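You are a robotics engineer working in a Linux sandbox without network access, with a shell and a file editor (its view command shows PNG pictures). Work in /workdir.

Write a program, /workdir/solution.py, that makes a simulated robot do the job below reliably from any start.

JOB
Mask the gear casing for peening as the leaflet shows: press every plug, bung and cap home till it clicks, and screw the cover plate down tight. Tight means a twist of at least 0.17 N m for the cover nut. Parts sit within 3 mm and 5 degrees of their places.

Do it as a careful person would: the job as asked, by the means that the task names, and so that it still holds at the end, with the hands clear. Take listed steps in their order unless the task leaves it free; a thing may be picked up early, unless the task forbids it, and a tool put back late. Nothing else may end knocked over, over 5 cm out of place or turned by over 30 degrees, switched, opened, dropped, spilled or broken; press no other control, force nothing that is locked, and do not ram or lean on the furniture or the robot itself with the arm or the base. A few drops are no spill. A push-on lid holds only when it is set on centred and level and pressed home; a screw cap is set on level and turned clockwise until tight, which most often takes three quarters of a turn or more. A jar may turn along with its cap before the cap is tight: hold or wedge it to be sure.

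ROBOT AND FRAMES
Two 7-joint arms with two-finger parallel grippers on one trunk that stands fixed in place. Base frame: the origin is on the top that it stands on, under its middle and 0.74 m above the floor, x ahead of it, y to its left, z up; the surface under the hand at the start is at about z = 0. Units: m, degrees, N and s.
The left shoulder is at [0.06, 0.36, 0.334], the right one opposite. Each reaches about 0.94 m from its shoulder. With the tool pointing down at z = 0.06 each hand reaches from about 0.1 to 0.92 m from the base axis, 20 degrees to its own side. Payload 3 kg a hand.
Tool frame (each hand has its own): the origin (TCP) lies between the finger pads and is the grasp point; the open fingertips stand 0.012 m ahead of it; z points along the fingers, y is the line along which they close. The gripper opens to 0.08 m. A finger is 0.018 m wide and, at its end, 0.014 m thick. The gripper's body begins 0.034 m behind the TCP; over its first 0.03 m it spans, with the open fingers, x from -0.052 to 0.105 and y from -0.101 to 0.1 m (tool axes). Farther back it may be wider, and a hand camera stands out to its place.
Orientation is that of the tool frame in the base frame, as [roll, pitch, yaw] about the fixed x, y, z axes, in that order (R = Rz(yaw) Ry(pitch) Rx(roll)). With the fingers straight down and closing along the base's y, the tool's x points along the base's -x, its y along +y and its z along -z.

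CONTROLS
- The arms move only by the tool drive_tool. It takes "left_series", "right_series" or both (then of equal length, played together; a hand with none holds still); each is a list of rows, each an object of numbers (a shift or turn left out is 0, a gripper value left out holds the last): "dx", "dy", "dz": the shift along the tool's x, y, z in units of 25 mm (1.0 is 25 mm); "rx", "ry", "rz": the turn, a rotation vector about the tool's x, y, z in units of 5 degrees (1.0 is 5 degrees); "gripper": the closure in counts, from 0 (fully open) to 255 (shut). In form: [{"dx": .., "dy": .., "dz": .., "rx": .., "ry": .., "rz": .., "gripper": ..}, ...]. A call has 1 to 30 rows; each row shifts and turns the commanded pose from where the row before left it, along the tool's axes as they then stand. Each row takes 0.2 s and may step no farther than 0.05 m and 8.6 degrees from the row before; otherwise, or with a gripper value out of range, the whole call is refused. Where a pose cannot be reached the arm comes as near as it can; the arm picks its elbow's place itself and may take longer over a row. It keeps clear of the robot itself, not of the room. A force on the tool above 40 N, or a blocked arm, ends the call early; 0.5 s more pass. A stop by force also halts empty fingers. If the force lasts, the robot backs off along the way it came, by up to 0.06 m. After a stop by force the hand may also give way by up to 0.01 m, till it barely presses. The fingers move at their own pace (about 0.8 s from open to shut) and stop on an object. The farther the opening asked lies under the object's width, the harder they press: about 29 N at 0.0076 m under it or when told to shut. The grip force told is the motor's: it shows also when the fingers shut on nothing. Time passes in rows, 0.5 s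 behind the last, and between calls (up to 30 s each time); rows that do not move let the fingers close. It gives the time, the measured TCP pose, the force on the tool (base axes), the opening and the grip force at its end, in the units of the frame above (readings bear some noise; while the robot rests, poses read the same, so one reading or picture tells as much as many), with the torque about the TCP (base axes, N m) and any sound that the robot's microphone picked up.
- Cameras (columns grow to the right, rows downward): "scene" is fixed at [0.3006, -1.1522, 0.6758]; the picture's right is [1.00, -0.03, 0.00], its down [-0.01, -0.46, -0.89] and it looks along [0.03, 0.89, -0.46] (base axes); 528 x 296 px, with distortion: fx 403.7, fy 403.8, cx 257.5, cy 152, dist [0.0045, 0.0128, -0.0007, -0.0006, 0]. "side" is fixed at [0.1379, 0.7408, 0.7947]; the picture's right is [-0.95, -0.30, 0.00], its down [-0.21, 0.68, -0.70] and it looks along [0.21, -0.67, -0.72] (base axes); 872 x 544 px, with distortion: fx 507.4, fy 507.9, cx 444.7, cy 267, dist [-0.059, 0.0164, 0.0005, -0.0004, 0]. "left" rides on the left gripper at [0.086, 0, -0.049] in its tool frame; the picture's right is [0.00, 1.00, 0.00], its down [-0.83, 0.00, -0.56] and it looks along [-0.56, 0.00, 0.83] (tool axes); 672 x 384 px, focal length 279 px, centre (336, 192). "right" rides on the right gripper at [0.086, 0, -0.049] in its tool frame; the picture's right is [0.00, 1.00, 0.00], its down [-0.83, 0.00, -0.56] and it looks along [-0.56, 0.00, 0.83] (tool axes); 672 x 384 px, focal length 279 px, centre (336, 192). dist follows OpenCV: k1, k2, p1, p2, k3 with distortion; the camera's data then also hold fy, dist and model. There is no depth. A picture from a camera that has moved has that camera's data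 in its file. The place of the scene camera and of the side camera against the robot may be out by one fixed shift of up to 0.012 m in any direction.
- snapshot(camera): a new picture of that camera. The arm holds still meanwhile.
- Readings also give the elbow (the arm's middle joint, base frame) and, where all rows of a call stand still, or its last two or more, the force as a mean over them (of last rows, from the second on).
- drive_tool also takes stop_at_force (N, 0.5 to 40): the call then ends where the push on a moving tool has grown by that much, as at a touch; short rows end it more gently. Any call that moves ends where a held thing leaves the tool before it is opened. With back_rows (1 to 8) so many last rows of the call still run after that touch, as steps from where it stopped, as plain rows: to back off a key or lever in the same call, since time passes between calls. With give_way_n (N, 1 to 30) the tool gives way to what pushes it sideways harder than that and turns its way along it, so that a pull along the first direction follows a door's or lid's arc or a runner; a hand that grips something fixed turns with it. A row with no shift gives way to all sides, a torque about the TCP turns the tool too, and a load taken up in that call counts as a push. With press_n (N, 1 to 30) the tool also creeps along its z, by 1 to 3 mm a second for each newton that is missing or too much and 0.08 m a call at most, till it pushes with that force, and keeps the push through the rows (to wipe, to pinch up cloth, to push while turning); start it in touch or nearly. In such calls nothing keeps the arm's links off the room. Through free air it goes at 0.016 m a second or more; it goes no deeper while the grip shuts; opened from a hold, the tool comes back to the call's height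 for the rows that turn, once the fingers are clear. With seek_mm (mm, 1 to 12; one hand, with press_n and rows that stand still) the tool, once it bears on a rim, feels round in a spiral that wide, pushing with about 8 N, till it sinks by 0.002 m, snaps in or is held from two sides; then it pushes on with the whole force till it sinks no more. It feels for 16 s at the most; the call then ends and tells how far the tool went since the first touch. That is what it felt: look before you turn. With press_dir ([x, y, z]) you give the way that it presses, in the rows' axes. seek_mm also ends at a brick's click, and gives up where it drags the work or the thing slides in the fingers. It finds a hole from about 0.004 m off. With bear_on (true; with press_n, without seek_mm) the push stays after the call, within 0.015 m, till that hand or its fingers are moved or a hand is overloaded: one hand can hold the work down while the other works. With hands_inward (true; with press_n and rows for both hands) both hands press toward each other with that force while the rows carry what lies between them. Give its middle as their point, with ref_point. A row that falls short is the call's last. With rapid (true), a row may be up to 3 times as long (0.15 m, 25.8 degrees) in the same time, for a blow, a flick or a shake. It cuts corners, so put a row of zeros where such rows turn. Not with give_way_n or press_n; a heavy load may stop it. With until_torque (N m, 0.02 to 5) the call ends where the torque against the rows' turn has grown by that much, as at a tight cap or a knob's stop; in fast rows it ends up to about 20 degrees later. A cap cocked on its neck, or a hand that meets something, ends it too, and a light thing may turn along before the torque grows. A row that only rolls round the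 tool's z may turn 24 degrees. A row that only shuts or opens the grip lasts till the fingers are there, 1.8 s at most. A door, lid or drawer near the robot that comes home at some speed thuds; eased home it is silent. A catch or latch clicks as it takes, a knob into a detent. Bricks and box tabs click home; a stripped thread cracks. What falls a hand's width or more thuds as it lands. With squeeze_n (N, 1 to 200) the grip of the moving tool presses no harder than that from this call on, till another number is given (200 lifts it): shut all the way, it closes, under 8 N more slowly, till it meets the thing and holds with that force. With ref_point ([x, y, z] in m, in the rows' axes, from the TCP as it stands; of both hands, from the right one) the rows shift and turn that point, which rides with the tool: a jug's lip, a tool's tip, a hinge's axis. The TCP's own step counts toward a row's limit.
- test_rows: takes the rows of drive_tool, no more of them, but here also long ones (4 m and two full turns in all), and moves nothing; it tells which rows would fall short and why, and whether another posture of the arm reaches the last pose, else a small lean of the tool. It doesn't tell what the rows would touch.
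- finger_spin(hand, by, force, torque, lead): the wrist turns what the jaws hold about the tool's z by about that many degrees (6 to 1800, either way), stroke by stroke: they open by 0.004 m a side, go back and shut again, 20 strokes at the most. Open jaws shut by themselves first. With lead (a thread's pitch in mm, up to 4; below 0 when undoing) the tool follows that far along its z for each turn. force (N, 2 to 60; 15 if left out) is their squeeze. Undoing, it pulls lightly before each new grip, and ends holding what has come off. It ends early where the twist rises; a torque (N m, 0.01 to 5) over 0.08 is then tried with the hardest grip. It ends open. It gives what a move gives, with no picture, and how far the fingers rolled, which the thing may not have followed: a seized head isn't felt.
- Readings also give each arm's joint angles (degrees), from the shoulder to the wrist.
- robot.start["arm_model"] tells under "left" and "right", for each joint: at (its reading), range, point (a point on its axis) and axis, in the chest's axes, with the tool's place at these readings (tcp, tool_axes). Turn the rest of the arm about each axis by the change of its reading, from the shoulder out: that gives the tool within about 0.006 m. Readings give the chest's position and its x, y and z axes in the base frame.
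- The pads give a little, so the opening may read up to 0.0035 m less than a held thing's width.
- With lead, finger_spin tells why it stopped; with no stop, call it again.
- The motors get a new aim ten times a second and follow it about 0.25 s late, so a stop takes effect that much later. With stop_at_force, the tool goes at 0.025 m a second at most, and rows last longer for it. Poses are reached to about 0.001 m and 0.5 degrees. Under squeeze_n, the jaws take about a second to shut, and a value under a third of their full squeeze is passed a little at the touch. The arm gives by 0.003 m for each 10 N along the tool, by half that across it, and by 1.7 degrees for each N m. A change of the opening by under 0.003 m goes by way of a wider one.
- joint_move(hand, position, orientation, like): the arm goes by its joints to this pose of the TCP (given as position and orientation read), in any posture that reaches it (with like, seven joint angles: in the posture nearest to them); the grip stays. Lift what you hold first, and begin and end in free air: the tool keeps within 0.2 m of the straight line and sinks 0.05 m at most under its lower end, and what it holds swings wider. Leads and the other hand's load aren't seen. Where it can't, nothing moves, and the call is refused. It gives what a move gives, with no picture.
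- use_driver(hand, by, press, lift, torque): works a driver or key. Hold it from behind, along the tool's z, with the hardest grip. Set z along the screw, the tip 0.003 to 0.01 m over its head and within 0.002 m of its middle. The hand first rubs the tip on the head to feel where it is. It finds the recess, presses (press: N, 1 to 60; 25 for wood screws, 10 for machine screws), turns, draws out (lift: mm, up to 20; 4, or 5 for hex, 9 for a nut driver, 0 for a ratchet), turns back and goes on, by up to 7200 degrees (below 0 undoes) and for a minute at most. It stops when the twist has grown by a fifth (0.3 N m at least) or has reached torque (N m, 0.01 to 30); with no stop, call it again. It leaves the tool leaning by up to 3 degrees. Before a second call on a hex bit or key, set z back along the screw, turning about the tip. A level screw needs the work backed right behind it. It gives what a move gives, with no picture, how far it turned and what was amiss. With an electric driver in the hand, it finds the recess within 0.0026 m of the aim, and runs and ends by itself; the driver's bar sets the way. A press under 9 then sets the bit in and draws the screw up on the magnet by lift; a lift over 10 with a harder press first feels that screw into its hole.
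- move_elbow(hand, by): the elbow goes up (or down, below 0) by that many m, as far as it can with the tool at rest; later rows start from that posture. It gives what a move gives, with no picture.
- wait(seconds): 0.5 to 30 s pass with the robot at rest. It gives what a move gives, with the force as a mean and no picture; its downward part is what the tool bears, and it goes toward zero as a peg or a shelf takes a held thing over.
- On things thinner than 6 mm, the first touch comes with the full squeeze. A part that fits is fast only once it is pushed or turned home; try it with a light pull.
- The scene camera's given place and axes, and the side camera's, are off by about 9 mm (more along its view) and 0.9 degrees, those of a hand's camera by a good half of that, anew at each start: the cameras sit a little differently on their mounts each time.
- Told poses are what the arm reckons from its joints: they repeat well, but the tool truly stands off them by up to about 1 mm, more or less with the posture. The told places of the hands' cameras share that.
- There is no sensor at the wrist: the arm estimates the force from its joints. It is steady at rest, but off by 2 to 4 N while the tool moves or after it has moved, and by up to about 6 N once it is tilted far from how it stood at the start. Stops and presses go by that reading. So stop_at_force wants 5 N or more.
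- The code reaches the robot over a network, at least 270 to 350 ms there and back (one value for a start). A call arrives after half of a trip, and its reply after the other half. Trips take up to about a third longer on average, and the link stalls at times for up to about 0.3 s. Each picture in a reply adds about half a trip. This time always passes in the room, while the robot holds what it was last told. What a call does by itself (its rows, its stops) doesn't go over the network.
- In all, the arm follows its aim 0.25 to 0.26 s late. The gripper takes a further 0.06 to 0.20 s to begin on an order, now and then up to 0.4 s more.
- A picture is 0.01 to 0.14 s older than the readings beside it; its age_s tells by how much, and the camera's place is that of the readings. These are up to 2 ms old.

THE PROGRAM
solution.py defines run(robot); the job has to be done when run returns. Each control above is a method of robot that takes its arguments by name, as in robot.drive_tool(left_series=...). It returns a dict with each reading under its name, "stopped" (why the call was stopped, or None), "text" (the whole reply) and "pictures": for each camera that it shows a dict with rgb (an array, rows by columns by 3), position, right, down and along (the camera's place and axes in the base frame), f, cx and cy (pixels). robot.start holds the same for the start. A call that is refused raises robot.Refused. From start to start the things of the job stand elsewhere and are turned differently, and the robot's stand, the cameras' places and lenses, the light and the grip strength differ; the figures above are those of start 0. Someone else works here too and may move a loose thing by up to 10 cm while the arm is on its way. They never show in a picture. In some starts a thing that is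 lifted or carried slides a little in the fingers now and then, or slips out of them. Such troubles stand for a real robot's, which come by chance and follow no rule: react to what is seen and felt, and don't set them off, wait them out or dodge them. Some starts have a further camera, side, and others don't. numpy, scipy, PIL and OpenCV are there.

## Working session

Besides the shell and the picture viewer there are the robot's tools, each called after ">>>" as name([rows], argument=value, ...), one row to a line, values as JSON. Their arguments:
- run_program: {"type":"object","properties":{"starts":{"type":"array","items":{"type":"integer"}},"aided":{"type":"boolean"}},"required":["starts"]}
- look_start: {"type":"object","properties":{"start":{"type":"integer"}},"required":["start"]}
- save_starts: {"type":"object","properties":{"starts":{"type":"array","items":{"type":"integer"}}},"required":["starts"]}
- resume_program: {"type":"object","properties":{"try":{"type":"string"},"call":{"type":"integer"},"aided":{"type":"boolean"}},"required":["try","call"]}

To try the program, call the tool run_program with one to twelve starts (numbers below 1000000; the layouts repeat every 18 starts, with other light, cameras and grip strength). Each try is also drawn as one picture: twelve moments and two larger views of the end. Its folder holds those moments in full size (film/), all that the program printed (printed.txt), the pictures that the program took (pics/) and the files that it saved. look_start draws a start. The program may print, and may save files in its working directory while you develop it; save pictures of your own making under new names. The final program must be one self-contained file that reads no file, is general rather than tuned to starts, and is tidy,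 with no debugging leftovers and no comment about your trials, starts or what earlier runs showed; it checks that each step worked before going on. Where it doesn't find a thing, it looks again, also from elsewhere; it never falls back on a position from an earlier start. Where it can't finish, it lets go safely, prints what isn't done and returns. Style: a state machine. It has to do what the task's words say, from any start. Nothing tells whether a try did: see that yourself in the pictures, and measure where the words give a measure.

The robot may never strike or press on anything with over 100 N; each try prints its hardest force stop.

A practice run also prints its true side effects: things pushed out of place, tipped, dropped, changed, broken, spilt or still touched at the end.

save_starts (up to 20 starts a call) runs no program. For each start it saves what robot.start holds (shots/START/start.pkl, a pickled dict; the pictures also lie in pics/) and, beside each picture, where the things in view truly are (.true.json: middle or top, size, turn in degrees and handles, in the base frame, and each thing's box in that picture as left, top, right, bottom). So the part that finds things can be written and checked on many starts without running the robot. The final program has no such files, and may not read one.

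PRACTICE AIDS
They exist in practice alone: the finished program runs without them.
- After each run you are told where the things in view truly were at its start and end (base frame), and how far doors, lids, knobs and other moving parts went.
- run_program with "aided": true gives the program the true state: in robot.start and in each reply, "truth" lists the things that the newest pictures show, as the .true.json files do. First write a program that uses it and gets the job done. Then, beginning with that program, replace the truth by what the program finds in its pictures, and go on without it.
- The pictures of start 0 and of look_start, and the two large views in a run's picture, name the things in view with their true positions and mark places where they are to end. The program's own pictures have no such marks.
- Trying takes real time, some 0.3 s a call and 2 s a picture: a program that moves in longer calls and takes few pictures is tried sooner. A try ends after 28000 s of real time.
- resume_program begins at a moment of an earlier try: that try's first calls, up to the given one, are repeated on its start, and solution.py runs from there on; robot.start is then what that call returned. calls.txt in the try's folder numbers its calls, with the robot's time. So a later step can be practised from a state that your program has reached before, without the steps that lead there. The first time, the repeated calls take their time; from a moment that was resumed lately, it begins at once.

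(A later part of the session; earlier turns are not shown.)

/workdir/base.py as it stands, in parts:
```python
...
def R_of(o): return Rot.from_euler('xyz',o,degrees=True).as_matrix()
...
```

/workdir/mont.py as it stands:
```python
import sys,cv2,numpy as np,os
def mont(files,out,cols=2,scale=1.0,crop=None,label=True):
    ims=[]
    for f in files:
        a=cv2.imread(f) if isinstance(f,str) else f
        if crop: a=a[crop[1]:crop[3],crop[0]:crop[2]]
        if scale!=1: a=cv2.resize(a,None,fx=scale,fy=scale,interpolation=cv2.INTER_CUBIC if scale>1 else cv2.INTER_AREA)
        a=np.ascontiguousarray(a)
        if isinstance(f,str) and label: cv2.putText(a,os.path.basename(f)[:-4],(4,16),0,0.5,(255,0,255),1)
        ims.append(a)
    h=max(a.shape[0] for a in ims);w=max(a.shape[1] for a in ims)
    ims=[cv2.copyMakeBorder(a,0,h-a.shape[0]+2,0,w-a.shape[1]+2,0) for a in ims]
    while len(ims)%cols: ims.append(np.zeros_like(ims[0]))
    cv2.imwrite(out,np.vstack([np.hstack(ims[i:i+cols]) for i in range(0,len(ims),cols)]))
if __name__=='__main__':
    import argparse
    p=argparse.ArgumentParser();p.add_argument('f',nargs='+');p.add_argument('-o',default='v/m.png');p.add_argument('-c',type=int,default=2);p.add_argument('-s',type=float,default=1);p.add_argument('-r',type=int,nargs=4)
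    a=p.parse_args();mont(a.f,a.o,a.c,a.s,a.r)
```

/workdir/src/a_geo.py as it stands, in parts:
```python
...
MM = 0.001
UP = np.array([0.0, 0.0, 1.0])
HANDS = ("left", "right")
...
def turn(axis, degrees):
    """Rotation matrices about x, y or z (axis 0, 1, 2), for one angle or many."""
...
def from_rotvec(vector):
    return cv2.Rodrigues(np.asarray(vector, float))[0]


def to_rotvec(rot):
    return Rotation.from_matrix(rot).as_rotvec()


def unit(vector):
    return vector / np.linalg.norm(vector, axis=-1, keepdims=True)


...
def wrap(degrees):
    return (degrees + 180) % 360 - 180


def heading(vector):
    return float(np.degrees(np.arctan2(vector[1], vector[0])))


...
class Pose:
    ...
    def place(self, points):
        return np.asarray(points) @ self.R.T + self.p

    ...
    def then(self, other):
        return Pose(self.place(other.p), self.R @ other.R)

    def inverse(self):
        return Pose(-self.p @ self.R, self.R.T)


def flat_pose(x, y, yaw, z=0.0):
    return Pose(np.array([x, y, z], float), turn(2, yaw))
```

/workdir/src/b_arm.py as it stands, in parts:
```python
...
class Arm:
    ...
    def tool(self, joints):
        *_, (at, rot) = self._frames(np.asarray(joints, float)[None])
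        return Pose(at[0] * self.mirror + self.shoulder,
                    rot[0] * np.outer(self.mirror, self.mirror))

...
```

View /workdir/v/m.png

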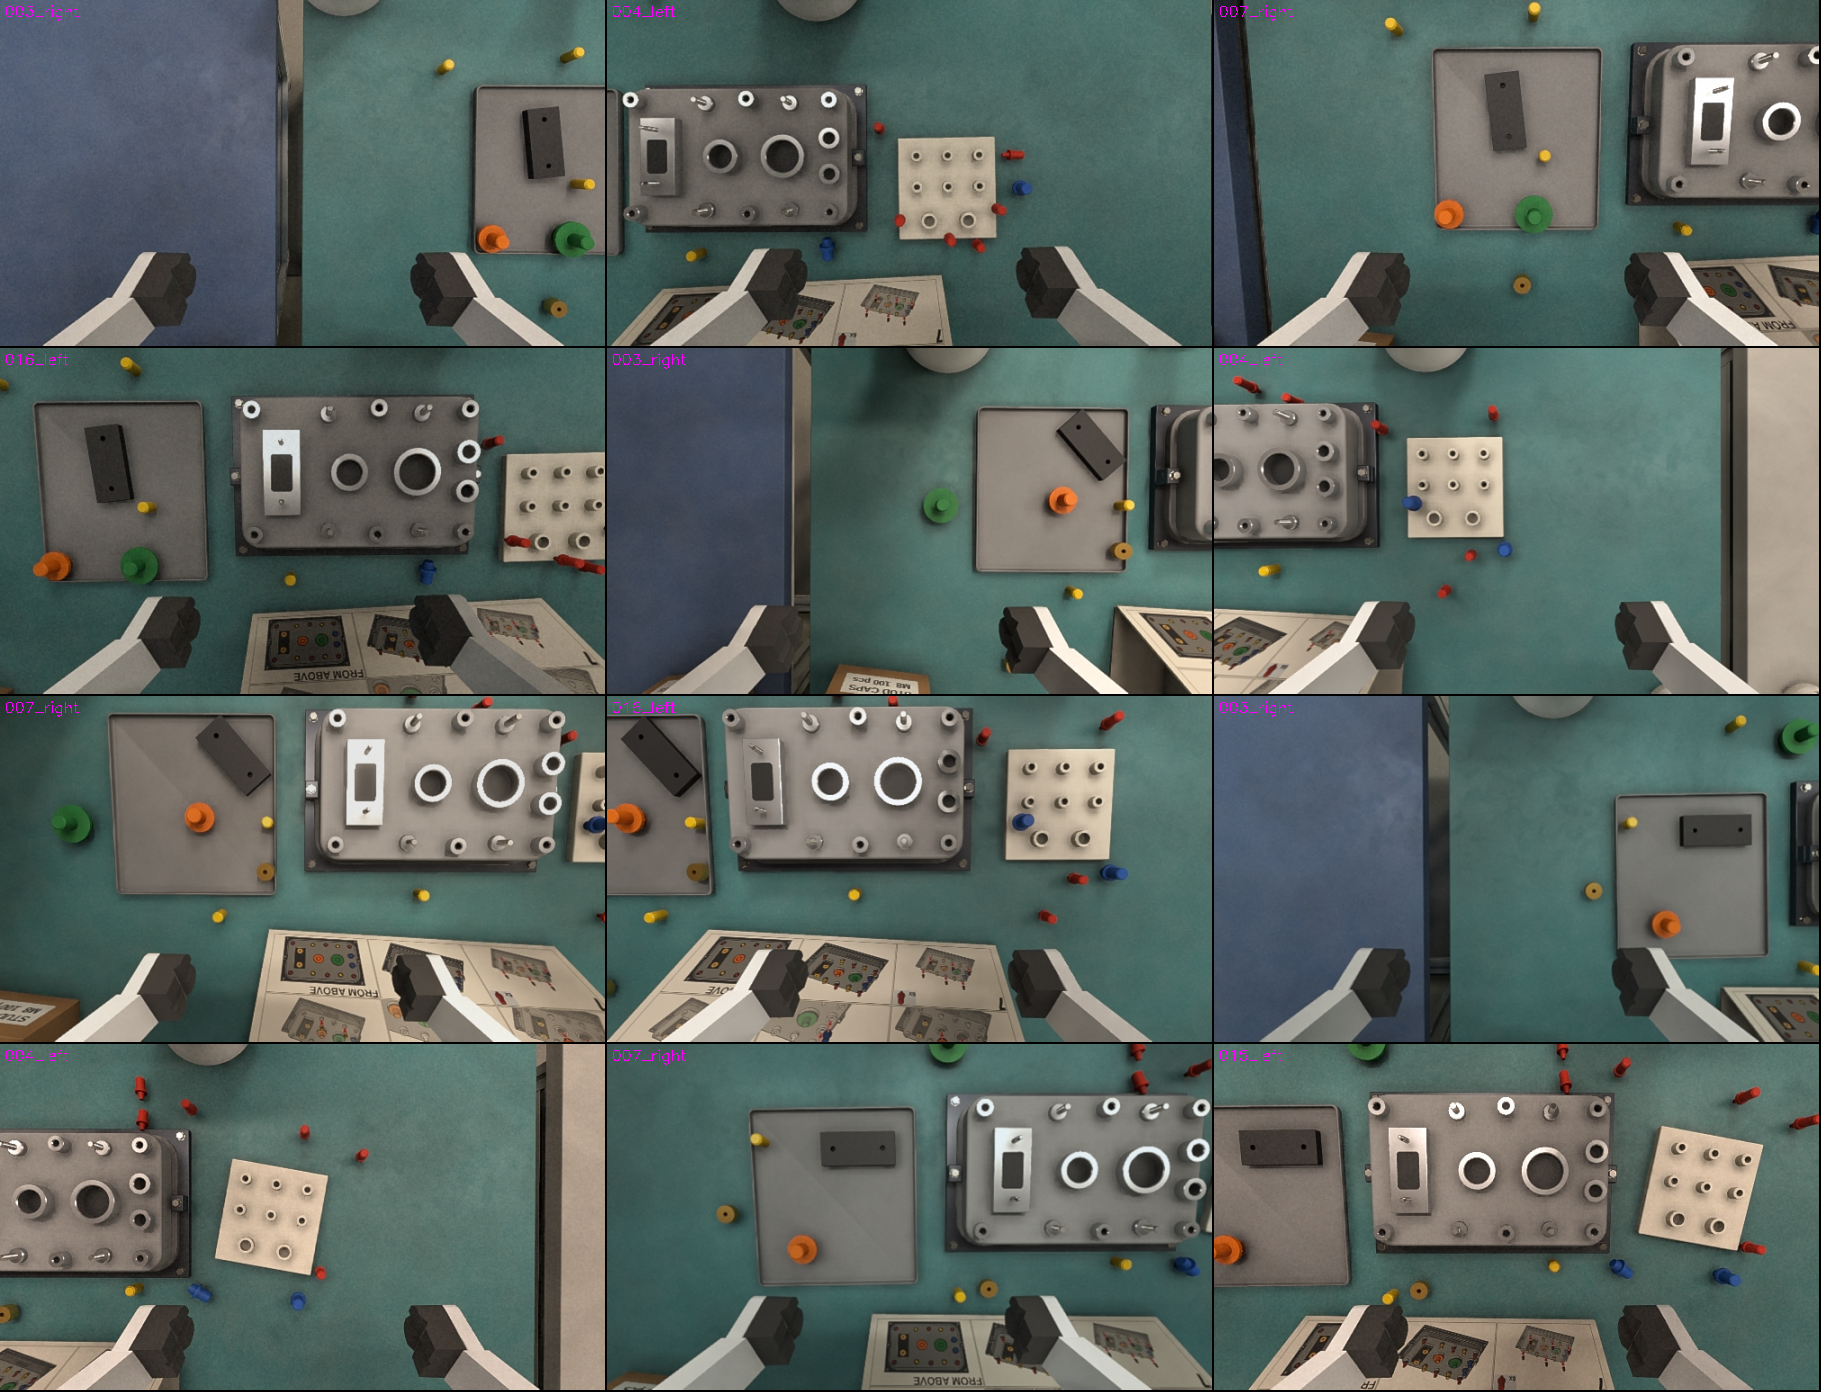

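View /workdir/v/m2.png

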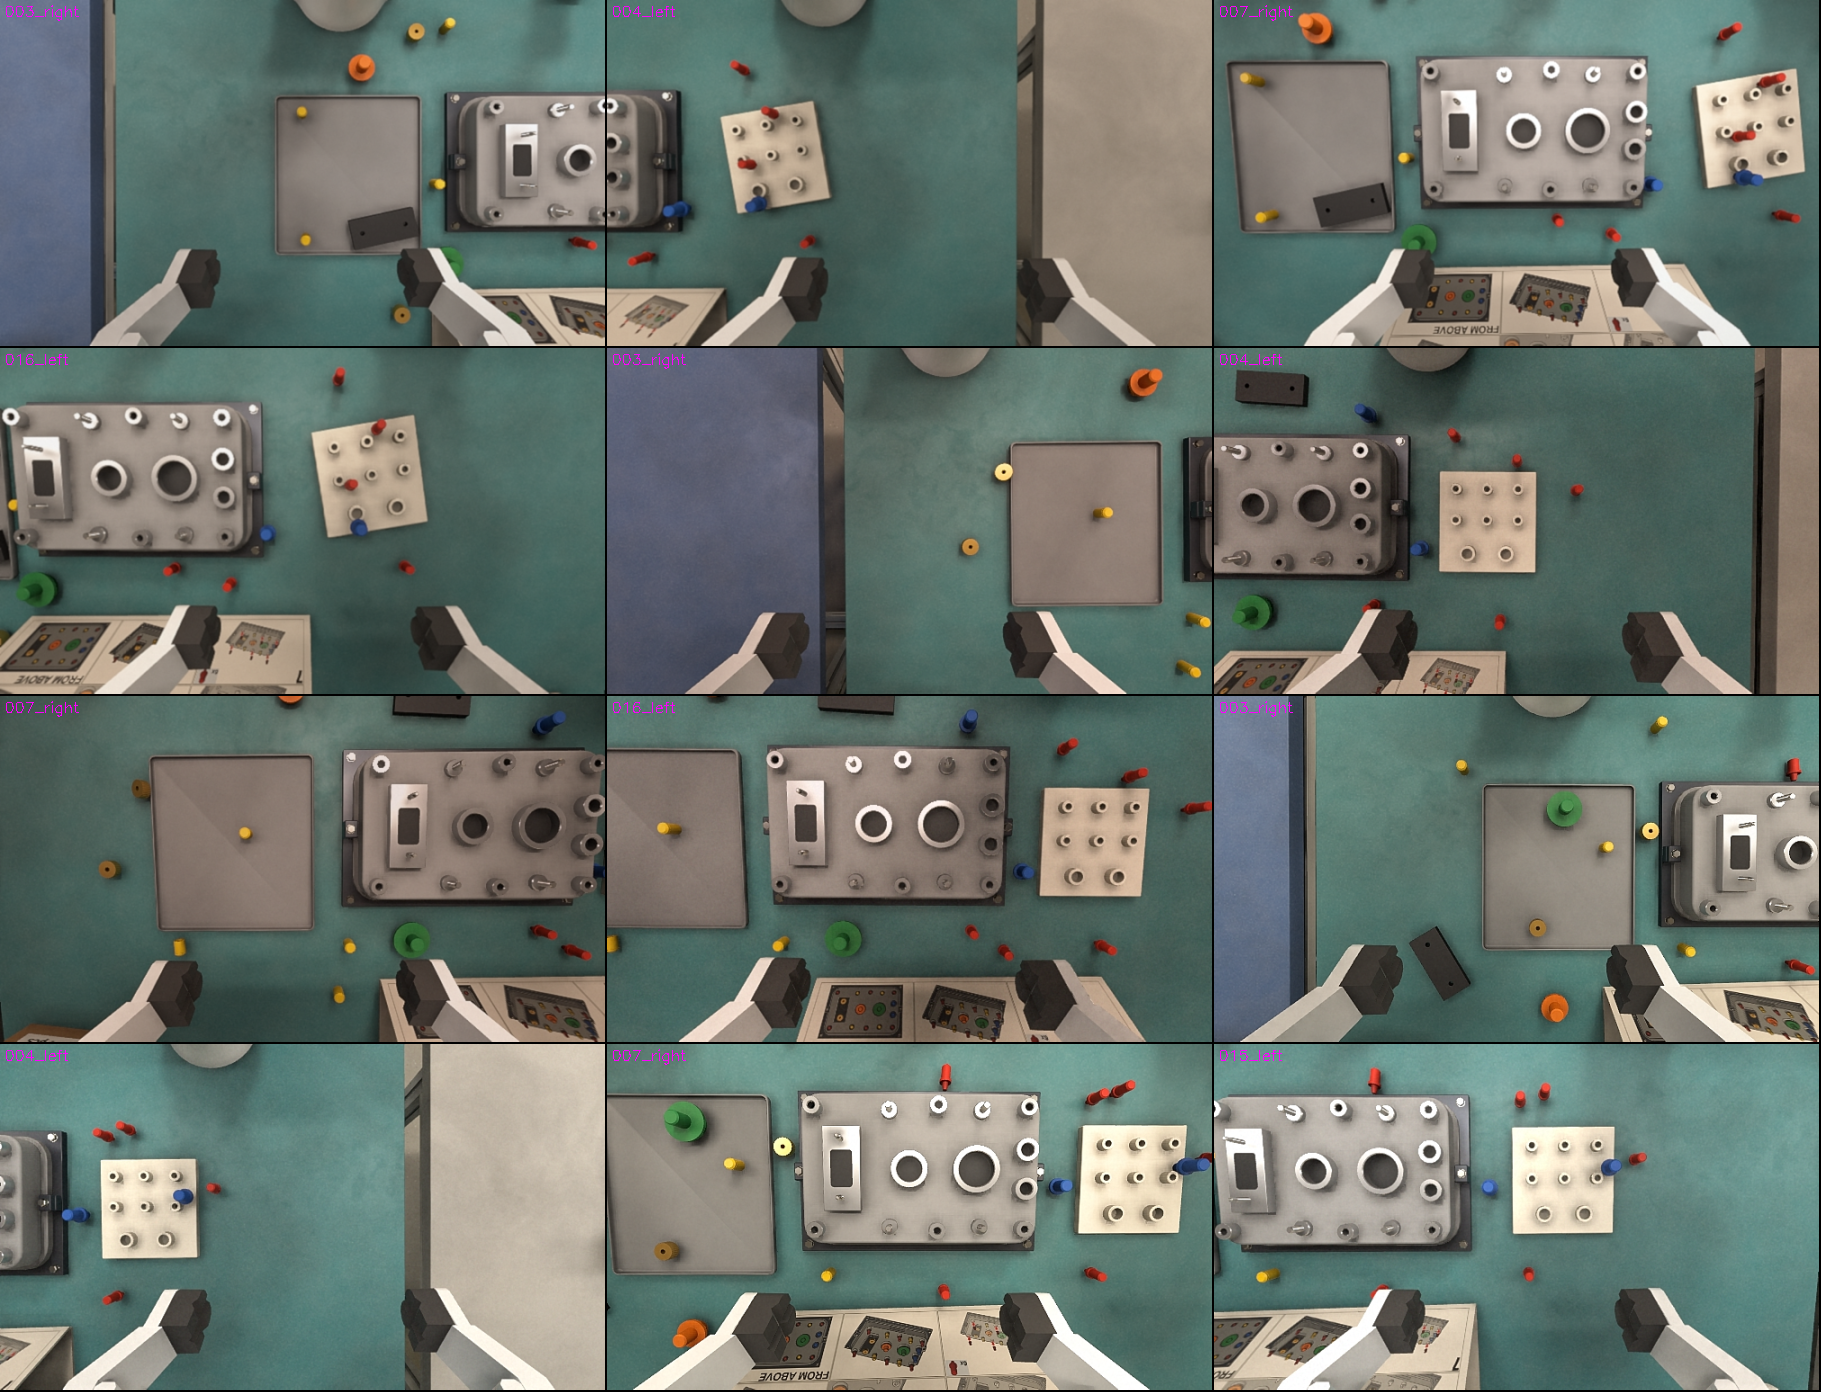

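```bash
cd /workdir; python3 - <<'E'
import pickle,numpy as np
from base import *
np.set_printoptions(suppress=True,precision=4,linewidth=170)
for s in (0,2,3,5,6,8,13,17):
    L=pickle.load(open(f'runs/010_start{s}/log.pkl','rb'))
    for h in('left','right'):
        o=[]
        for d in L:
            if d['cam']!=h: continue
            p=d['pic'];Rt=R_of(d[h+'_orientation']);pt=np.array(d[h+'_position'])
            o+=[np.round(Rt.T@(np.array(p['position'])-pt)*1000,1)]
        print(s,h,*o,np.round(Rt.T@p['along'],4),np.round(Rt.T@p['right'],4))
print({k:v for k,v in L[0].items() if k!='pic'}); print({k:v for k,v in L[0]['pic'].items() if k!='rgb'})
E
cat runs/010_start6/printed.txt | head -20; cat shots/6/pics/000_right.true.json | head -c 1500
```

```text
0 left [ 86.1   0.8 -49. ] [ 86.1   1.  -48.8] [ 86.3   0.7 -48.8] [ 85.8   0.6 -49. ] [-0.563   0.0014  0.8264] [ 0.001   1.     -0.0011]
0 right [ 85.8  -0.7 -48.8] [ 85.4  -2.1 -48.7] [ 85.4  -0.7 -48.9] [ 85.8  -1.3 -48.6] [-0.5625 -0.0008  0.8269] [0.0003 1.     0.0012]
2 left [ 85.6  -0.5 -49.3] [ 85.3  -0.1 -49.4] [ 85.2  -0.3 -49.8] [ 85.6  -0.5 -48.6] [-0.5633  0.0023  0.8263] [ 0.0031  1.     -0.0008]
2 right [ 86.8   0.9 -47.7] [ 86.7   0.7 -48.2] [ 86.6   0.8 -47.6] [ 87.8   0.9 -48.4] [-0.5677  0.0009  0.8233] [0.002  1.     0.0002]
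3 left [ 85.3   0.7 -49.2] [ 85.3   0.7 -49.1] [ 84.7   0.6 -49.9] [ 85.2   0.7 -49.1] [-0.5638  0.0013  0.8258] [ 0.      1.     -0.0016]
3 right [ 86.7  -1.3 -47.9] [ 86.7  -1.4 -47.9] [ 86.3  -1.2 -47.7] [ 87.4  -1.2 -48.3] [-0.5648 -0.0004  0.8253] [0.0008 1.     0.0009]
5 left [ 85.6   0.1 -49.1] [ 85.2   0.  -49.6] [ 85.2  -0.2 -49.9] [ 85.2  -0.5 -48.8] [-0.5639  0.0031  0.8258] [ 0.0018  1.     -0.0025]
5 right [ 86.8   0.8 -48. ] [ 86.6  -0.2 -48.1] [ 87.    0.4 -47. ] [ 87.3   0.4 -48.2] [-0.563   0.0012  0.8264] [ 0.0019  1.     -0.0002]
6 left [ 86.4   1.1 -48.8] [ 86.2   0.7 -48.4] [ 86.2   0.7 -48.8] [ 85.7   1.2 -49.3] [-0.5627  0.0007  0.8267] [-0.0021  1.     -0.0024]
6 right [ 80.5  -1.6 -44.7] [ 81.7  -1.5 -43.6] [ 81.3  -1.3 -43.6] [ 81.3  -1.2 -43. ] [-0.5636 -0.0005  0.826 ] [-0.0005  1.      0.0002]
8 left [ 85.8  -0.9 -49.1] [ 85.1  -0.9 -48.8] [ 85.9  -1.3 -49.1] [ 85.9  -1.1 -48.8] [-0.5631  0.0043  0.8264] [ 0.0005  1.     -0.0049]
8 right [ 85.8   1.6 -48.8] [ 86.2   1.6 -47.9] [ 85.5   1.9 -48.4] [ 86.    1.4 -48.7] [-0.5623  0.0013  0.8269] [ 0.0002  1.     -0.0015]
13 left [ 86.2  -0.6 -48.8] [ 86.6  -0.7 -49.4] [ 86.3  -0.8 -48.8] [ 86.2  -1.1 -49. ] [-0.5638  0.0028  0.8258] [-0.0002  1.     -0.0034]
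13 right [ 84.7   2.4 -49.5] [ 85.6   1.3 -48.7] [ 85.7   1.3 -48.8] [ 85.6   1.7 -48.4] [-0.563  -0.      0.8264] [-0.0004  1.     -0.0002]
17 left [ 86.4  -0.3 -48.7] [ 86.4   0.3 -48.5] [ 86.6   0.3 -48.1] [ 86.5  -0.9 -48.9] [-0.5633  0.0008  0.8263] [ 0.001   1.     -0.0004]
17 right [ 85.    0.6 -49.7] [ 84.7   0.3 -49.3] [ 84.9   0.  -49.9] [ 85.    0.6 -48.4] [-0.5657 -0.0016  0.8246] [0.0003 1.     0.002 ]
{'stopped': None, 'text': 'taken', 't': 4.2, 'left_position': [0.3999, 0.5, 0.2998], 'left_orientation': [-179.8, -33.8, 179.8], 'left_ft_force': [2.9, 3.8, -0.2], 'left_torque': [-0.33, 0.48, 0.3], 'left_gripper_width': 0.0802, 'left_gripper_force': 0.0, 'left_joint angles': [-21.7, -8.5, 4.3, 131.4, -8.9, 89.7, -15.0], 'left_elbow': [0.0951, 0.367, 0.659], 'right_position': [0.3996, -0.4203, 0.2998], 'right_orientation': [-179.8, -33.7, 179.9], 'right_ft_force': [0.2, -1.4, 0.2], 'right_torque': [0.12, -0.14, -0.15], 'right_gripper_width': 0.0802, 'right_gripper_force': 0.0, 'right_joint angles': [-11.3, -11.5, 3.7, 134.4, -3.8, 90.5, -6.8], 'right_elbow': [0.0781, -0.3581, 0.66], 'chest position': [-0.0, 0.0001, 0.3339], 'chest axes': [[1.0, 0.0, 0.0], [0.0, 1.0, 0.0], [0.0, 0.0, 1.0]], 'taken': '', 'cam': 'right'}
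{'position': array([ 0.3564, -0.4195,  0.3883]), 'right': array([0.0001, 1.    , 0.0007]), 'down': array([ 1.    , -0.0001,  0.0047]), 'along': array([ 0.0047,  0.0007, -1.    ]), 'f': 279.0, 'cx': 336.0, 'cy': 192.0, 'age_s': 0.048}
{"time_s": 0.0, "things": [{"name": "cover plate", "centre": [0.443, -0.296, 0.009], "size": [0.046, 0.102, 0.01], "yaw": 12.0, "tilt": 0, "foot_top_z": [0.004, 0.014], "box": [370, 0, 386, 4]}, {"name": "small plug", "centre": [0.202, 0.241, 0.017], "size": [0.016, 0.016, 0.033], "yaw": -63.0, "tilt": 0, "foot_top_z": [0.0, 0.033]}, {"name": "small plug", "centre": [0.345, 0.258, 0.029], "size": [0.016, 0.016, 0.033], "yaw": -7.0, "tilt": 0, "foot_top_z": [0.012, 0.045]}, {"name": "small plug", "centre": [0.461, 0.34, 0.017], "size": [0.016, 0.016, 0.033], "yaw": -141.0, "tilt": 0, "foot_top_z": [0.0, 0.033]}, {"name": "small plug", "centre": [0.465, 0.007, 0.017], "size": [0.016, 0.016, 0.033], "yaw": 145.0, "tilt": 0, "foot_top_z": [0.0, 0.033]}, {"name": "small plug", "centre": [0.271, 0.292, 0.029], "size": [0.016, 0.016, 0.033], "yaw": -113.0, "tilt": 0, "foot_top_z": [0.012, 0.045]}, {"name": "small plug", "centre": [0.487, 0.088, 0.017], "size": [0.016, 0.016, 0.033], "yaw": 83.0, "tilt": 0, "foot_top_z": [0.0, 0.033]}, {"name": "wide plug", "centre": [0.404, 0.27, 0.029], "size": [0.023, 0.023, 0.033], "yaw": 41.0, "tilt": 4, "foot_top_z": [0.011, 0.047]}, {"name": "wide plug", "centre": [0.413, 0.143, 0.017], "size": [0.023, 0.023, 0.033], "yaw": 30.0, "tilt": 0, "foot_top_z": [0.0, 0.033]}, {"name": "large bung", "centre": [0.498, -0.198, 0.017], "size": [0.052, 0.052, 0.033], "yaw": -178.0, "tilt": 0, "foot_top_z": [0.0, 0.033], "box": [466, 0, 513, 51]}, {"name":
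```

```bash
cd /workdir; python3 - <<'E'
import pickle,numpy as np,glob
from base import *
np.set_printoptions(suppress=True,precision=4,linewidth=170)
for f in sorted(glob.glob('runs/00[2-8]_start0/log.pkl')):
    L=pickle.load(open(f,'rb'))
    print(f)
    for d in L[:14]:
        h=d['cam']
        if h not in('left','right'): continue
        p=d['pic'];Rt=R_of(d[h+'_orientation']);pt=np.array(d[h+'_position'])
        print('  ',h,np.round(Rt.T@(np.array(p['position'])-pt)*1000,1),np.round(Rt.T@p['along'],4),np.round(pt,2),np.round(d[h+'_orientation']))
E
cat runs/003_start0/calls.txt | cut -c1-120 | head -12
```

```text
runs/002_start0/log.pkl
   right [ 85.1  -1.4 -48.9] [-0.5572  0.0008  0.8304] [ 0.35 -0.15  0.3 ] [-180.    0.  180.]
   right [ 85.8  -1.7 -48.6] [-0.5623  0.0024  0.8269] [0.4  0.   0.25] [-180.  -20.  180.]
   right [ 86.   -1.5 -48.4] [-0.5627  0.0005  0.8267] [0.42 0.03 0.16] [-180.  -20. -180.]
   right [ 85.9  -1.3 -48.8] [-0.5603  0.001   0.8282] [0.36 0.03 0.14] [180.   0. 180.]
   right [ 85.9  -0.6 -48.7] [-0.5608 -0.002   0.828 ] [ 0.36 -0.04  0.12] [-180.   -0. -180.]
   right [ 87.   -0.3 -48.7] [-0.5609 -0.0013  0.8279] [ 0.36 -0.04  0.14] [-180.    0. -120.]
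   right [ 84.8  -0.7 -48.7] [-0.5615  0.0006  0.8276] [0.36 0.03 0.14] [-180.    0.  120.]
   right [ 86.5  -1.4 -48.2] [-0.5626  0.0025  0.8267] [0.45 0.1  0.2 ] [180.  20. 180.]
   left [ 86.3   0.5 -49. ] [-0.5637  0.0019  0.826 ] [0.39 0.46 0.07] [-180.   -0.  180.]
   left [ 86.6  -0.2 -48.7] [-0.5631  0.0011  0.8264] [0.39 0.45 0.07] [180.  -0. 110.]
runs/003_start0/log.pkl
   right [ 85.5  -1.3 -48.4] [-0.5618  0.0003  0.8273] [0.37 0.07 0.25] [ 180.  -30. -180.]
   right [ 86.4  -1.  -48.2] [-0.5609  0.0003  0.8278] [0.35 0.07 0.22] [-180.  -20. -135.]
   right [ 87.1  -0.3 -48.2] [-0.5624 -0.0007  0.8269] [0.34 0.04 0.22] [-180.  -10.  -90.]
   right [ 86.8   1.2 -48.9] [-0.5618 -0.0011  0.8273] [0.37 0.04 0.19] [-180.    0.  -45.]
   right [ 86.9  -0.8 -48.1] [-0.5609  0.0019  0.8279] [0.34 0.12 0.15] [ 180.   -0. -120.]
   right [ 85.6  -1.1 -48.7] [-0.5613 -0.001   0.8276] [ 0.33 -0.01  0.15] [ 180.    0. -180.]
   right [ 85.3  -1.5 -49.4] [-0.5554  0.0006  0.8317] [0.33 0.14 0.15] [-180.    0. -180.]
   right [ 85.3  -1.1 -48.7] [-0.5629 -0.0005  0.8265] [0.35 0.06 0.22] [-180.  -20.  135.]
   right [ 84.9  -0.  -49. ] [-0.5618  0.001   0.8273] [0.34 0.09 0.22] [180. -10.  90.]
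   right [ 85.3   0.3 -48.9] [-0.5627 -0.0005  0.8266] [0.35 0.09 0.21] [-179.   -6.   75.]
   right [ 84.9   0.1 -48.5] [-0.5628 -0.0025  0.8265] [0.34 0.01 0.15] [180.  -0. 120.]
   right [ 85.5  -0.9 -48.4] [-0.5618 -0.0018  0.8273] [ 0.35 -0.42  0.3 ] [180.  -0. 180.]
   right [ 85.7  -1.2 -48.4] [-0.5619 -0.0005  0.8272] [ 0.35 -0.42  0.3 ] [180.  -0. 180.]
   right [ 85.7  -1.2 -48.4] [-0.5619 -0.0005  0.8272] [ 0.35 -0.42  0.3 ] [180.  -0. 180.]
runs/004_start0/log.pkl
   right [ 86.8  -0.3 -48.9] [-0.5609  0.0024  0.8278] [ 0.29 -0.22  0.08] [-180.    0.  -90.]
   right [ 87.2  -0.3 -48.8] [-0.5621  0.0019  0.8271] [ 0.29 -0.21  0.02] [180.  -0. -90.]
   right [ 87.2  -0.1 -48.9] [-0.5614  0.0016  0.8276] [ 0.29 -0.21  0.13] [180.  -0. -90.]
   right [ 85.5  -1.1 -48.6] [-0.5617 -0.0004  0.8274] [ 0.34 -0.02  0.1 ] [-180.    0.  180.]
   right [ 85.4  -1.3 -48.7] [-0.5618  0.0003  0.8273] [ 0.34 -0.02  0.07] [-180.    0.  180.]
   right [ 85.4  -1.2 -48.7] [-0.5622 -0.0007  0.827 ] [ 0.34 -0.02  0.07] [180.   0. 180.]
   right [ 86.1  -1.2 -48.6] [-0.5617  0.0003  0.8274] [ 0.34 -0.03  0.13] [180.  -0. 180.]
   right [ 87.2  -0.5 -48.4] [-0.5623  0.0016  0.827 ] [ 0.16 -0.15  0.1 ] [-180.    0.  -90.]
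   right [ 87.3  -0.4 -48.7] [-0.5627  0.0009  0.8267] [ 0.16 -0.15  0.01] [180.  -0. -90.]
   right [ 87.1  -0.3 -48.5] [-0.5624  0.0022  0.8269] [ 0.16 -0.15  0.14] [180.   0. -90.]
   right [ 87.1  -0.8 -48.7] [-0.5612 -0.0001  0.8276] [ 0.28 -0.04  0.11] [ 180.    1. -115.]
   right [ 87.1  -0.8 -48.4] [-0.562   0.001   0.8271] [ 0.3  -0.03  0.09] [ 180.    0. -118.]
   right [ 86.8  -1.1 -48.5] [-0.5616  0.0002  0.8274] [ 0.3  -0.03  0.09] [-180.    0. -118.]
runs/006_start0/log.pkl
   right [ 85.7  -0.8 -48.3] [-0.561  -0.0016  0.8279] [ 0.34 -0.02  0.11] [ 180.    0. -180.]
   right [ 87.2  -0.7 -48.7] [-0.5606  0.0011  0.8281] [ 0.46 -0.25  0.06] [180.  -0. -90.]
   right [ 87.   -0.6 -48.7] [-0.5619  0.0012  0.8272] [ 0.46 -0.25  0.17] [179.  -0. -90.]
   right [ 85.6  -1.1 -48.4] [-0.562   0.0001  0.8271] [ 0.31 -0.02  0.1 ] [180.   0. 180.]
   right [ 84.9   0.5 -48.6] [-0.5646  0.0003  0.8253] [ 0.32 -0.05  0.13] [-176.    0.   90.]
   right [ 85.7  -1.4 -48.8] [-0.5618 -0.0004  0.8272] [ 0.5  -0.19  0.07] [-180.   -0.  180.]
   right [ 85.5  -1.2 -47.9] [-0.5617 -0.0007  0.8274] [ 0.5  -0.19  0.17] [-180.   -0.  180.]
   right [ 85.9  -1.2 -48.8] [-0.561   0.0005  0.8278] [0.34 0.06 0.09] [-180.    0.  180.]
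   right [ 85.7  -1.  -48.8] [-0.561   0.0007  0.8279] [0.34 0.05 0.11] [ 180.    0. -180.]
   right [ 86.8  -0.1 -48.6] [-0.5619  0.0017  0.8272] [ 0.34 -0.41  0.06] [180.  -0. -90.]
   right [ 87.2  -0.5 -48.3] [-0.5612  0.0017  0.8277] [ 0.34 -0.41  0.17] [-180.    0.  -90.]
   right [ 85.5  -1.2 -48.8] [-0.5606 -0.0005  0.828 ] [0.41 0.03 0.1 ] [-180.   -0. -180.]
   right [ 85.7  -1.  -48.7] [-0.5617  0.0005  0.8273] [0.41 0.03 0.11] [-180.    0. -180.]
   left [ 86.2   0.6 -48.9] [-0.5626 -0.001   0.8268] [0.44 0.45 0.07] [180.   0. 180.]
runs/007_start0/log.pkl
   right [ 85.6  -1.  -48.5] [-0.5606 -0.0009  0.8281] [ 0.34 -0.02  0.14] [-180.    0. -180.]
   right [ 85.7  -1.  -48.8] [-0.5614 -0.0006  0.8275] [ 0.46 -0.25  0.06] [-180.   -0.  180.]
   right [ 85.9  -1.  -48.3] [-0.5615 -0.0009  0.8275] [ 0.46 -0.25  0.17] [ 180.    0. -180.]
   right [ 85.9   1.1 -48.6] [-0.5629  0.0004  0.8265] [ 0.3  -0.02  0.09] [-180.   -1.   19.]
   right [ 84.8  -0.8 -48.5] [-0.5624 -0.0004  0.8269] [ 0.31 -0.02  0.09] [179.   0. 154.]
   right [ 85.3  -0.5 -48.7] [-0.5621 -0.0009  0.8271] [ 0.31 -0.02  0.09] [180.   0. 154.]
   right [ 84.9  -1.  -48.9] [-0.5613 -0.001   0.8276] [ 0.31 -0.02  0.09] [-180.    1.  153.]
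   right [ 87.2   0.3 -48.7] [-0.5627  0.0016  0.8267] [ 0.31 -0.02  0.09] [-180.   -1.  -50.]
   right [ 86.9   0.4 -48.8] [-0.5629  0.0008  0.8265] [ 0.31 -0.02  0.09] [-180.   -1.  -42.]
   right [ 87.1   0.5 -49.1] [-0.563   0.0005  0.8264] [ 0.31 -0.02  0.13] [-180.   -1.  -42.]
runs/008_start0/log.pkl
   right [ 85.4  -0.9 -48.5] [-0.5617 -0.0014  0.8274] [ 0.34 -0.02  0.11] [ 180.    0. -180.]
   left [ 86.8  -0.2 -48.9] [-0.5636 -0.0011  0.8261] [ 0.16 -0.15  0.06] [-180.   -0.   90.]
   left [ 86.6   0.  -49.3] [-0.5634 -0.0013  0.8263] [ 0.16 -0.15  0.17] [180.   0.  90.]
   left [ 85.8  -0.7 -48.8] [-0.5632  0.0011  0.8264] [ 0.38 -0.02  0.09] [180.   0. -10.]
   left [ 86.1  -0.8 -49.1] [-0.5628  0.001   0.8266] [ 0.38 -0.02  0.09] [180.   0. -10.]
   left [ 85.3  -0.3 -48.7] [-0.5631  0.0014  0.8264] [ 0.37 -0.02  0.09] [180.   0. -61.]
   left [ 85.3  -0.3 -49.3] [-0.5617  0.0009  0.8274] [ 0.37 -0.02  0.09] [180.   0. -61.]
   left [ 85.4  -0.2 -49. ] [-0.5621 -0.0004  0.827 ] [ 0.37 -0.02  0.09] [180.   0. -61.]
   left [ 85.3  -0.1 -49.2] [-0.5622  0.0006  0.827 ] [ 0.37 -0.02  0.09] [-180.    0.  -61.]
   left [ 84.9  -0.3 -48.9] [-0.5619  0.0021  0.8271] [ 0.37 -0.02  0.09] [180.   0. -61.]
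   left [ 85.2  -0.5 -49. ] [-0.5618  0.0009  0.8273] [ 0.37 -0.02  0.08] [180.   0. -61.]
   left [ 85.6   0.6 -48.9] [-0.5613  0.001   0.8276] [ 0.37 -0.02  0.09] [-180.   -0. -128.]
   left [ 85.7   0.5 -48.8] [-0.5619  0.0004  0.8272] [ 0.37 -0.02  0.08] [-180.    0. -128.]
   left [ 86.6  -0.3 -48.6] [-0.5632 -0.0002  0.8263] [ 0.37 -0.02  0.08] [-180.   -0.   87.]
1 2.1 s drive_tool
2 3.9 s drive_tool
3 4.9 s drive_tool
4 5.9 s drive_tool
5 6.9 s drive_tool
6 7.9 s drive_tool
7 8.9 s drive_tool
8 10.0 s drive_tool
9 11.0 s drive_tool
10 12.0 s drive_tool
11 13.0 s drive_tool
12 14.0 s drive_tool
```

```bash
cd /workdir; cat > src/c_things.py <<'E'


# ----------------------------------------------------- parts and casing

@dataclass(frozen=True, eq=False)
class Kind:
    """A kind of part. Its own frame has z along its axis, from the end that goes in first."""
    name: str
    colour: str
    rings: np.ndarray      # from, to and radius of the cylinders that make it up
    grip_from: float       # the fingers stay above this height on it
    seated: float          # height of its lower end when it is home
    lying: tuple = ()      # tilts at which it can lie on a level surface

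    @property
    def length(self):
        return self.rings[-1, 1]

    @property
    def radius(self):
        return self.rings[:, 2].max()

    @property
    def width(self):
        return 2 * self.rings[-1, 2]


def kind_in_mm(name, colour, rings, grip_from, seated, lying=()):
    return Kind(name, colour, np.array(rings) * MM, grip_from * MM, seated * MM, lying)


PLATE_HALF = np.array([23, 51, 5]) * MM
PLATE = kind_in_mm("cover plate", "black", [[0, 10, 23]], 0, 62)
NUT = kind_in_mm("cover nut", "brass", [[0, 15, 12.3]], 0, 72, (90,))
SMALL_BUNG = kind_in_mm("small bung", "orange", [[0, 10, 12], [10, 13, 20], [13, 33, 9]], 13, 52, (55, 118))
LARGE_BUNG = kind_in_mm("large bung", "green", [[0, 10, 18], [10, 13, 26], [13, 33, 9]], 13, 52, (50, 130))
WIDE_PLUG = kind_in_mm("wide plug", "blue", [[0, 10, 6], [10, 13, 11.5], [13, 33, 8]], 13, 52, (65, 101))
STUD_CAP = kind_in_mm("stud cap", "yellow", [[0, 22, 7.2]], 0, 56, (90,))
SMALL_PLUG = kind_in_mm("small plug", "red", [[0, 10, 3], [10, 13, 8], [13, 33, 6]], 13, 52, (65, 96))

# The leaflet's steps in order, with the places in the casing's frame (mm) and each hole's radius.
LEAFLET = [
    (PLATE, [(0, -92.5)], 0),
    (NUT, [(-34.5, -92.5), (34.5, -92.5)], 0),
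    (SMALL_BUNG, [(0, -13)], 14.75),
    (LARGE_BUNG, [(0, 67)], 20.7),
    (WIDE_PLUG, [(-23, 127), (23, 127)], 7.1),
    (STUD_CAP, [(-70, -36.5), (70, -36.5), (-70, 73.5), (70, 73.5)], 0),
    (SMALL_PLUG, [(-73, -127), (73, -127), (-74, 21), (74, 21), (-72, 127), (72, 127)], 3.85)]
KINDS = [kind for kind, _, _ in LEAFLET]
HOLE_EDGE_Z, WINDOW_Z = 60.4 * MM, 61.6 * MM
WINDOW_HALF = np.array([21.7, 12.7]) * MM


@dataclass(eq=False)
class Seat:
    """A place on the casing where one part belongs."""
    kind: Kind
    at: np.ndarray
    hole: float
    filled: bool = False
    done: bool = False
    tries: int = 0

    def outline(self):
        """Points on the edge of the dark opening here, and the way outward from each."""
        if self.kind is PLATE:
            ways = np.repeat([[1, 0, 0], [-1, 0, 0], [0, 1, 0], [0, -1, 0]], 6, axis=0)
            along = ways[:, [1, 0, 2]] * np.tile(np.linspace(-0.65, 0.65, 6), 4)[:, None]
            return (ways + along) * np.r_[WINDOW_HALF, 0] + np.r_[self.at[:2], WINDOW_Z], ways
        count = 0 if not self.hole else 16 if self.hole < 10 * MM else 28
        ways = turn(2, np.arange(count) * 360 / max(count, 1))[:, :, 0]
        return ways * self.hole + np.r_[self.at[:2], HOLE_EDGE_Z], ways


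def make_seats():
    return [Seat(kind, np.array([x * MM, y * MM, kind.seated]), hole * MM)
            for kind, places, hole in LEAFLET for x, y in places]
E
cat > src/d_camera.py <<'E'


# ---------------------------------------------------------------- cameras

BENCH = np.array([[0.0, -0.80], [0.80, 0.95]])   # corners of the area that is searched
CELL = 2 * MM
BENCH_SHAPE = tuple(np.round((BENCH[1] - BENCH[0]) / CELL).astype(int))


def cell_to_xy(cell):
    return BENCH[0] + np.asarray(cell) * CELL


def peak(scores):
    """The place on the bench where a map of scores is highest, and that score."""
    cell = np.unravel_index(scores.argmax(), scores.shape)
    return cell_to_xy(cell), float(scores[cell])


class Camera:
    """A hand camera; its mount in the tool frame is the told one until it is calibrated."""

    def __init__(self, hand, picture, tool):
        axes = np.array([picture["right"], picture["down"], picture["along"]]).T
        told = Pose(np.array(picture["position"]), Rotation.from_matrix(axes).as_matrix())
        self.hand = hand
        self.told = self.mount = tool.inverse().then(told)
        self.f = picture["f"]
        self.centre = np.array([picture["cx"], picture["cy"]]) - 0.5
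        self.size = np.array(picture["rgb"].shape[1::-1])
        self.gains = np.ones(3, np.float32)

    def project(self, tool, points):
        """Pixels and depths of points."""
        local = tool.then(self.mount).local(points)
        depth = local[..., 2]
        return local[..., :2] / np.maximum(depth, 1e-3)[..., None] * self.f + self.centre, depth


class View:
    """A picture of a hand camera, with the hand's pose and opening."""

    def __init__(self, camera, tool, opening, rgb):
        self.camera, self.tool, self.opening, self.rgb = camera, tool, opening, rgb
        self.shade = np.log(cv2.GaussianBlur(rgb.mean(2, dtype=np.float32), (0, 0), 0.6) + 25)

    @property
    def pose(self):
        return self.tool.then(self.camera.mount)

    def project(self, points):
        return self.camera.project(self.tool, points)

    def rays(self, pixels):
        flat = (np.asarray(pixels) - self.camera.centre) / self.camera.f
        return unit(np.concatenate([flat, np.ones(flat.shape[:-1] + (1,))], -1) @ self.pose.R.T)

    def fingers(self, spare=0.0):
        """A mask of where the hand's own fingers show."""
        mask = np.zeros(self.shade.shape, np.uint8)
        for side in (-1, 1):
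            for lower, upper in zip(FINGER_SHAPE, FINGER_SHAPE[1:]):
                corners = [[x * (half + spare), side * (self.opening / 2 + y), z + spare]
                           for z, half, inner, outer in (lower, upper)
                           for x in (-1, 1) for y in (inner - spare, outer + spare)]
                pixels, _ = self.project(self.tool.place(corners))
                cv2.fillConvexPoly(mask, cv2.convexHull(np.round(pixels).astype(np.int32)), 1)
        return mask

    def from_above(self, image, z, outside=0.0):
        """An image of this view's size, redrawn on the bench's cells at that height."""
        cam, pose = self.camera, self.pose
        lens = np.array([[cam.f, 0, cam.centre[0]], [0, cam.f, cam.centre[1]], [0, 0, 1]])
        cells = np.c_[[0, CELL, 0], [CELL, 0, 0], np.r_[BENCH[0], z] - pose.p]
        warp = lens @ pose.R.T @ cells
        plan = cv2.warpPerspective(np.asarray(image, np.float32), warp, BENCH_SHAPE[::-1],
                                   flags=cv2.INTER_LINEAR | cv2.WARP_INVERSE_MAP, borderValue=outside)
        rows, columns = np.ogrid[:BENCH_SHAPE[0], :BENCH_SHAPE[1]]
        plan[warp[2, 0] * columns + warp[2, 1] * rows + warp[2, 2] < 0.02] = outside
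        return plan

    def edges(self, points, ways, reach):
        """Where the picture turns from dark to bright near these points, going along their ways.

        Gives which points have such an edge, its pixels and its normals.
        """
        pixels, depth = self.project(points)
        tangent = unit(self.project(points + np.cross(UP, ways) * 0.1 * MM)[0] - pixels + 1e-9)
        normal = tangent[:, ::-1] * [-1, 1]
        normal *= np.sign(((self.project(points + ways * MM)[0] - pixels) * normal).sum(1))[:, None]
        steps = np.arange(-reach, reach + 0.01, 0.25)
        line = pixels[:, None] + normal[:, None] * steps[:, None]
        rise = np.gradient(map_coordinates(self.shade, line.T[::-1], order=1, mode="nearest").T, axis=1)
        best = rise.argmax(1)
        clear = map_coordinates(1 - self.fingers(4 * MM), pixels.T[::-1], order=0) > 0
        found = clear & (depth > 0.02) & (best > 0) & (best < len(steps) - 1) & (rise.max(1) > 0.015)
        return found, line[np.arange(len(best)), best][found], normal[found]


# ------------------------------------------ finding the casing, calibration

def open_edges(seats):
    """Edge points of all openings that are still open, and their ways outward."""
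    outlines = [seat.outline() for seat in seats if not seat.filled]
    return tuple(np.vstack(column) for column in zip(*outlines))


def openings_pattern(seats, yaw):
    """A filter for the bench's cells that answers to the casing's dark openings."""
    half = round(0.17 / CELL)
    pattern = np.zeros((2 * half + 1,) * 2, np.float32)
    for seat in seats:
        points, ways = seat.outline()
        for offset, sign in ((-2 * MM, -1), (3 * MM, 1)):
            cells = np.round((points + ways * offset) @ turn(2, yaw).T / CELL).astype(int) + half
            np.add.at(pattern, (cells[:, 0], cells[:, 1]), sign)
    return pattern / np.maximum(pattern, 0).sum()


def openings_map(view):
    """The view's shades at the height of the openings; what it doesn't show is left even."""
    shown = view.from_above(1 - view.fingers(4 * MM), HOLE_EDGE_Z)
    shade = view.from_above(view.shade, HOLE_EDGE_Z)
    local = cv2.GaussianBlur(shade * shown, (0, 0), 8) / (cv2.GaussianBlur(shown, (0, 0), 8) + 1e-6)
    return np.clip(shade - local, -0.4, 0.4) * (shown > 0.99)


def find_casing(views, seats):
    """The casing's rough pose, or None."""
    maps = [openings_map(view) for view in views]
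    best, found = 0.2, None
    for yaw in range(0, 360, 5):
        pattern = openings_pattern(seats, yaw)
        for plan in maps:
            xy, score = peak(cv2.filter2D(plan, -1, pattern, borderType=cv2.BORDER_CONSTANT))
            if score > best:
                best, found = score, flat_pose(*xy, wrap(yaw))
    return found


def calibrate(views, seats, casing):
    """Fits the cameras' mounts and the casing's pose to the edges of its openings.

    Gives the pose and the median misfit in pixels.
    """
    cameras = list({view.camera.hand: view.camera for view in views}.values())
    points, ways = open_edges(seats)
    pattern = openings_pattern(seats, heading(casing.R[:, 0]))
    near = np.zeros(BENCH_SHAPE, np.float32)
    cv2.circle(near, np.round((casing.p[:2] - BENCH[0]) / CELL).astype(int)[::-1].tolist(), 15, 1, -1)
    guesses = {}
    for view in views:
        xy, score = peak(near * cv2.filter2D(openings_map(view), -1, pattern))
        if score > 0.12:
            guesses[view] = Pose(np.r_[xy, 0], casing.R)

    def apply(values):
        for camera, change in zip(cameras, values[3:].reshape(-1, 6)):
            camera.mount = camera.told.then(
                Pose(change[:3] * MM, from_rotvec(np.radians(change[3:] / 10))))
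        return flat_pose(values[0] * MM, values[1] * MM, values[2])

    def misfit(values, seen):
        placed = apply(values).place(points)
        return np.concatenate([((view.project(placed[found])[0] - pixels) * normal).sum(1)
                               for view, (found, pixels, normal) in seen.items()] + [values[3:] * 0.15])

    values = np.r_[casing.p[:2] / MM, heading(casing.R[:, 0]), np.zeros(6 * len(cameras))]
    for reach in (5, 4, 3, 2, 2):
        seen = {view: view.edges(guess.place(points), ways @ guess.R.T, reach)
                for view, guess in guesses.items()}
        fit = least_squares(misfit, values, args=(seen,), loss="soft_l1", f_scale=0.5, max_nfev=30)
        values = fit.x
        guesses = dict.fromkeys(guesses, apply(values))
    return apply(values), float(np.median(abs(fit.fun)))
E
cat > dev.py <<'E'
import glob,pickle,json,sys,time
_src=''.join(open(f).read() for f in sorted(glob.glob('/workdir/src/*.py')))
open('/workdir/v/all_src.py','w').write(_src)
exec(compile(_src,'/workdir/v/all_src.py','exec'))
from mont import mont
np.set_printoptions(suppress=True,precision=2,linewidth=170)
def tool_of(d,h): return Pose(np.array(d[h+'_position']),Rotation.from_euler('xyz',d[h+'_orientation'],degrees=True).as_matrix())
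def load_old(files,s):
    st=pickle.load(open(f'/workdir/shots/{s}/start.pkl','rb'))
    cams={h:Camera(h,st['pictures'][h],tool_of(st,h)) for h in HANDS}
    V=[]
    for f in files:
        for d in pickle.load(open(f,'rb')):
            h=d['cam']
            if h not in HANDS: continue
            t=tool_of(d,h); c=Camera(h,d['pic'],Pose(np.zeros(3),np.eye(3))).told.then(cams[h].told.inverse())
            t=Pose(t.p,c.R)
            V.append(View(cams[h],t,d[h+'_gripper_width'],d['pic']['rgb']))
    return cams,V
E
cat >> src/b_arm.py <<'E'


# A finger from its tip up: z, half of its breadth, and its inner and outer face from the pad.
FINGER_SHAPE = MM * np.array([[12, 9, 0, 14.5], [-12, 10, 0, 18], [-18, 11, 0, 27], [-44, 12, 12, 48]])
E
cat > t1.py <<'E'
from dev import *
out={}
for s in (0,2,3,5,6,8,13,17):
    files=[f'runs/010_start{s}/log.pkl']
    if s==0: files+=['runs/003_start0/log.pkl','runs/002_start0/log.pkl']
    cams,V=load_old(files,s); seats=make_seats()
    t=time.time(); c=find_casing([V[2],V[5]],seats); t1=time.time()-t
    c2,m=calibrate(V,seats,c)
    print(s,c.p*1000,heading(c.R[:,0]),'->',c2.p*1000,round(heading(c2.R[:,0]),2),round(m,2),round(t1,1),round(time.time()-t,1))
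    for h in HANDS: d=cams[h].told.inverse().then(cams[h].mount); print('    ',h,d.p*1000,np.degrees(to_rotvec(d.R)))
    out[s]=(c2.p,c2.R,{h:(cams[h].mount.p,cams[h].mount.R) for h in HANDS})
pickle.dump(out,open('v/cal.pkl','wb'))
E
python3 t1.py
```

```text
0 [344.  66.   0.] 0.0 -> [339.97  68.63   0.  ] -0.07 0.25 2.6 4.7
     left [-0.36  0.71 -6.79] [-0.1   0.    0.33]
     right [ 4.29 -3.07 -0.74] [ 0.07 -0.28  0.05]
2 [334. 270.   0.] 0.0 -> [341.99 267.95   0.  ] -0.02 0.25 2.3 2.6
     left [-0.55  4.47  5.74] [-0.39  0.    0.58]
     right [-0.87  4.99  7.54] [-0.79 -0.23 -0.01]
3 [290. 116.   0.] 0.0 -> [292.9  115.67   0.  ] -0.05 0.26 2.3 2.6
     left [-1.79  3.82  1.06] [ 0.04 -0.52  0.36]
     right [1.34 0.98 0.38] [-0.49  0.01 -0.28]
5 [334. 168.   0.] 0.0 -> [342.72 168.77   0.  ] -0.02 0.26 2.2 2.6
     left [0.72 1.93 5.86] [-0.21  0.4   0.11]
     right [0.85 3.43 4.05] [-0.66  0.37  0.14]
6 [340. -20.   0.] 0.0 -> [341.15 -24.67   0.  ] 0.01 0.27 2.3 2.6
     left [-0.23 -1.8  -3.54] [-0.46 -0.24 -0.08]
     right [  5.5   -2.13 -20.02] [-0.24 -0.04  0.15]
8 [340.  68.   0.] 0.0 -> [342.68  68.47   0.  ] -0.1 0.25 2.3 2.7
     left [0.42 1.58 5.75] [-0.04 -0.4   0.04]
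     right [-3.88 -4.75 16.  ] [-0.42  0.29 -0.22]
13 [342. 170.   0.] 0.0 -> [341.55 170.43   0.  ] -0.03 0.25 2.3 2.7
     left [-0.57  1.09  3.7 ] [-0.16  0.11 -0.39]
     right [ 2.44 -3.24 -2.16] [-0.26 -0.37  0.46]
17 [334. -36.   0.] 0.0 -> [342.29 -32.48   0.  ] 0.08 0.25 2.3 2.7
     left [-3.66  5.74 -3.91] [-0.1   0.63  0.14]
     right [1.6  4.58 2.84] [-0.4   0.39 -0.19]
```

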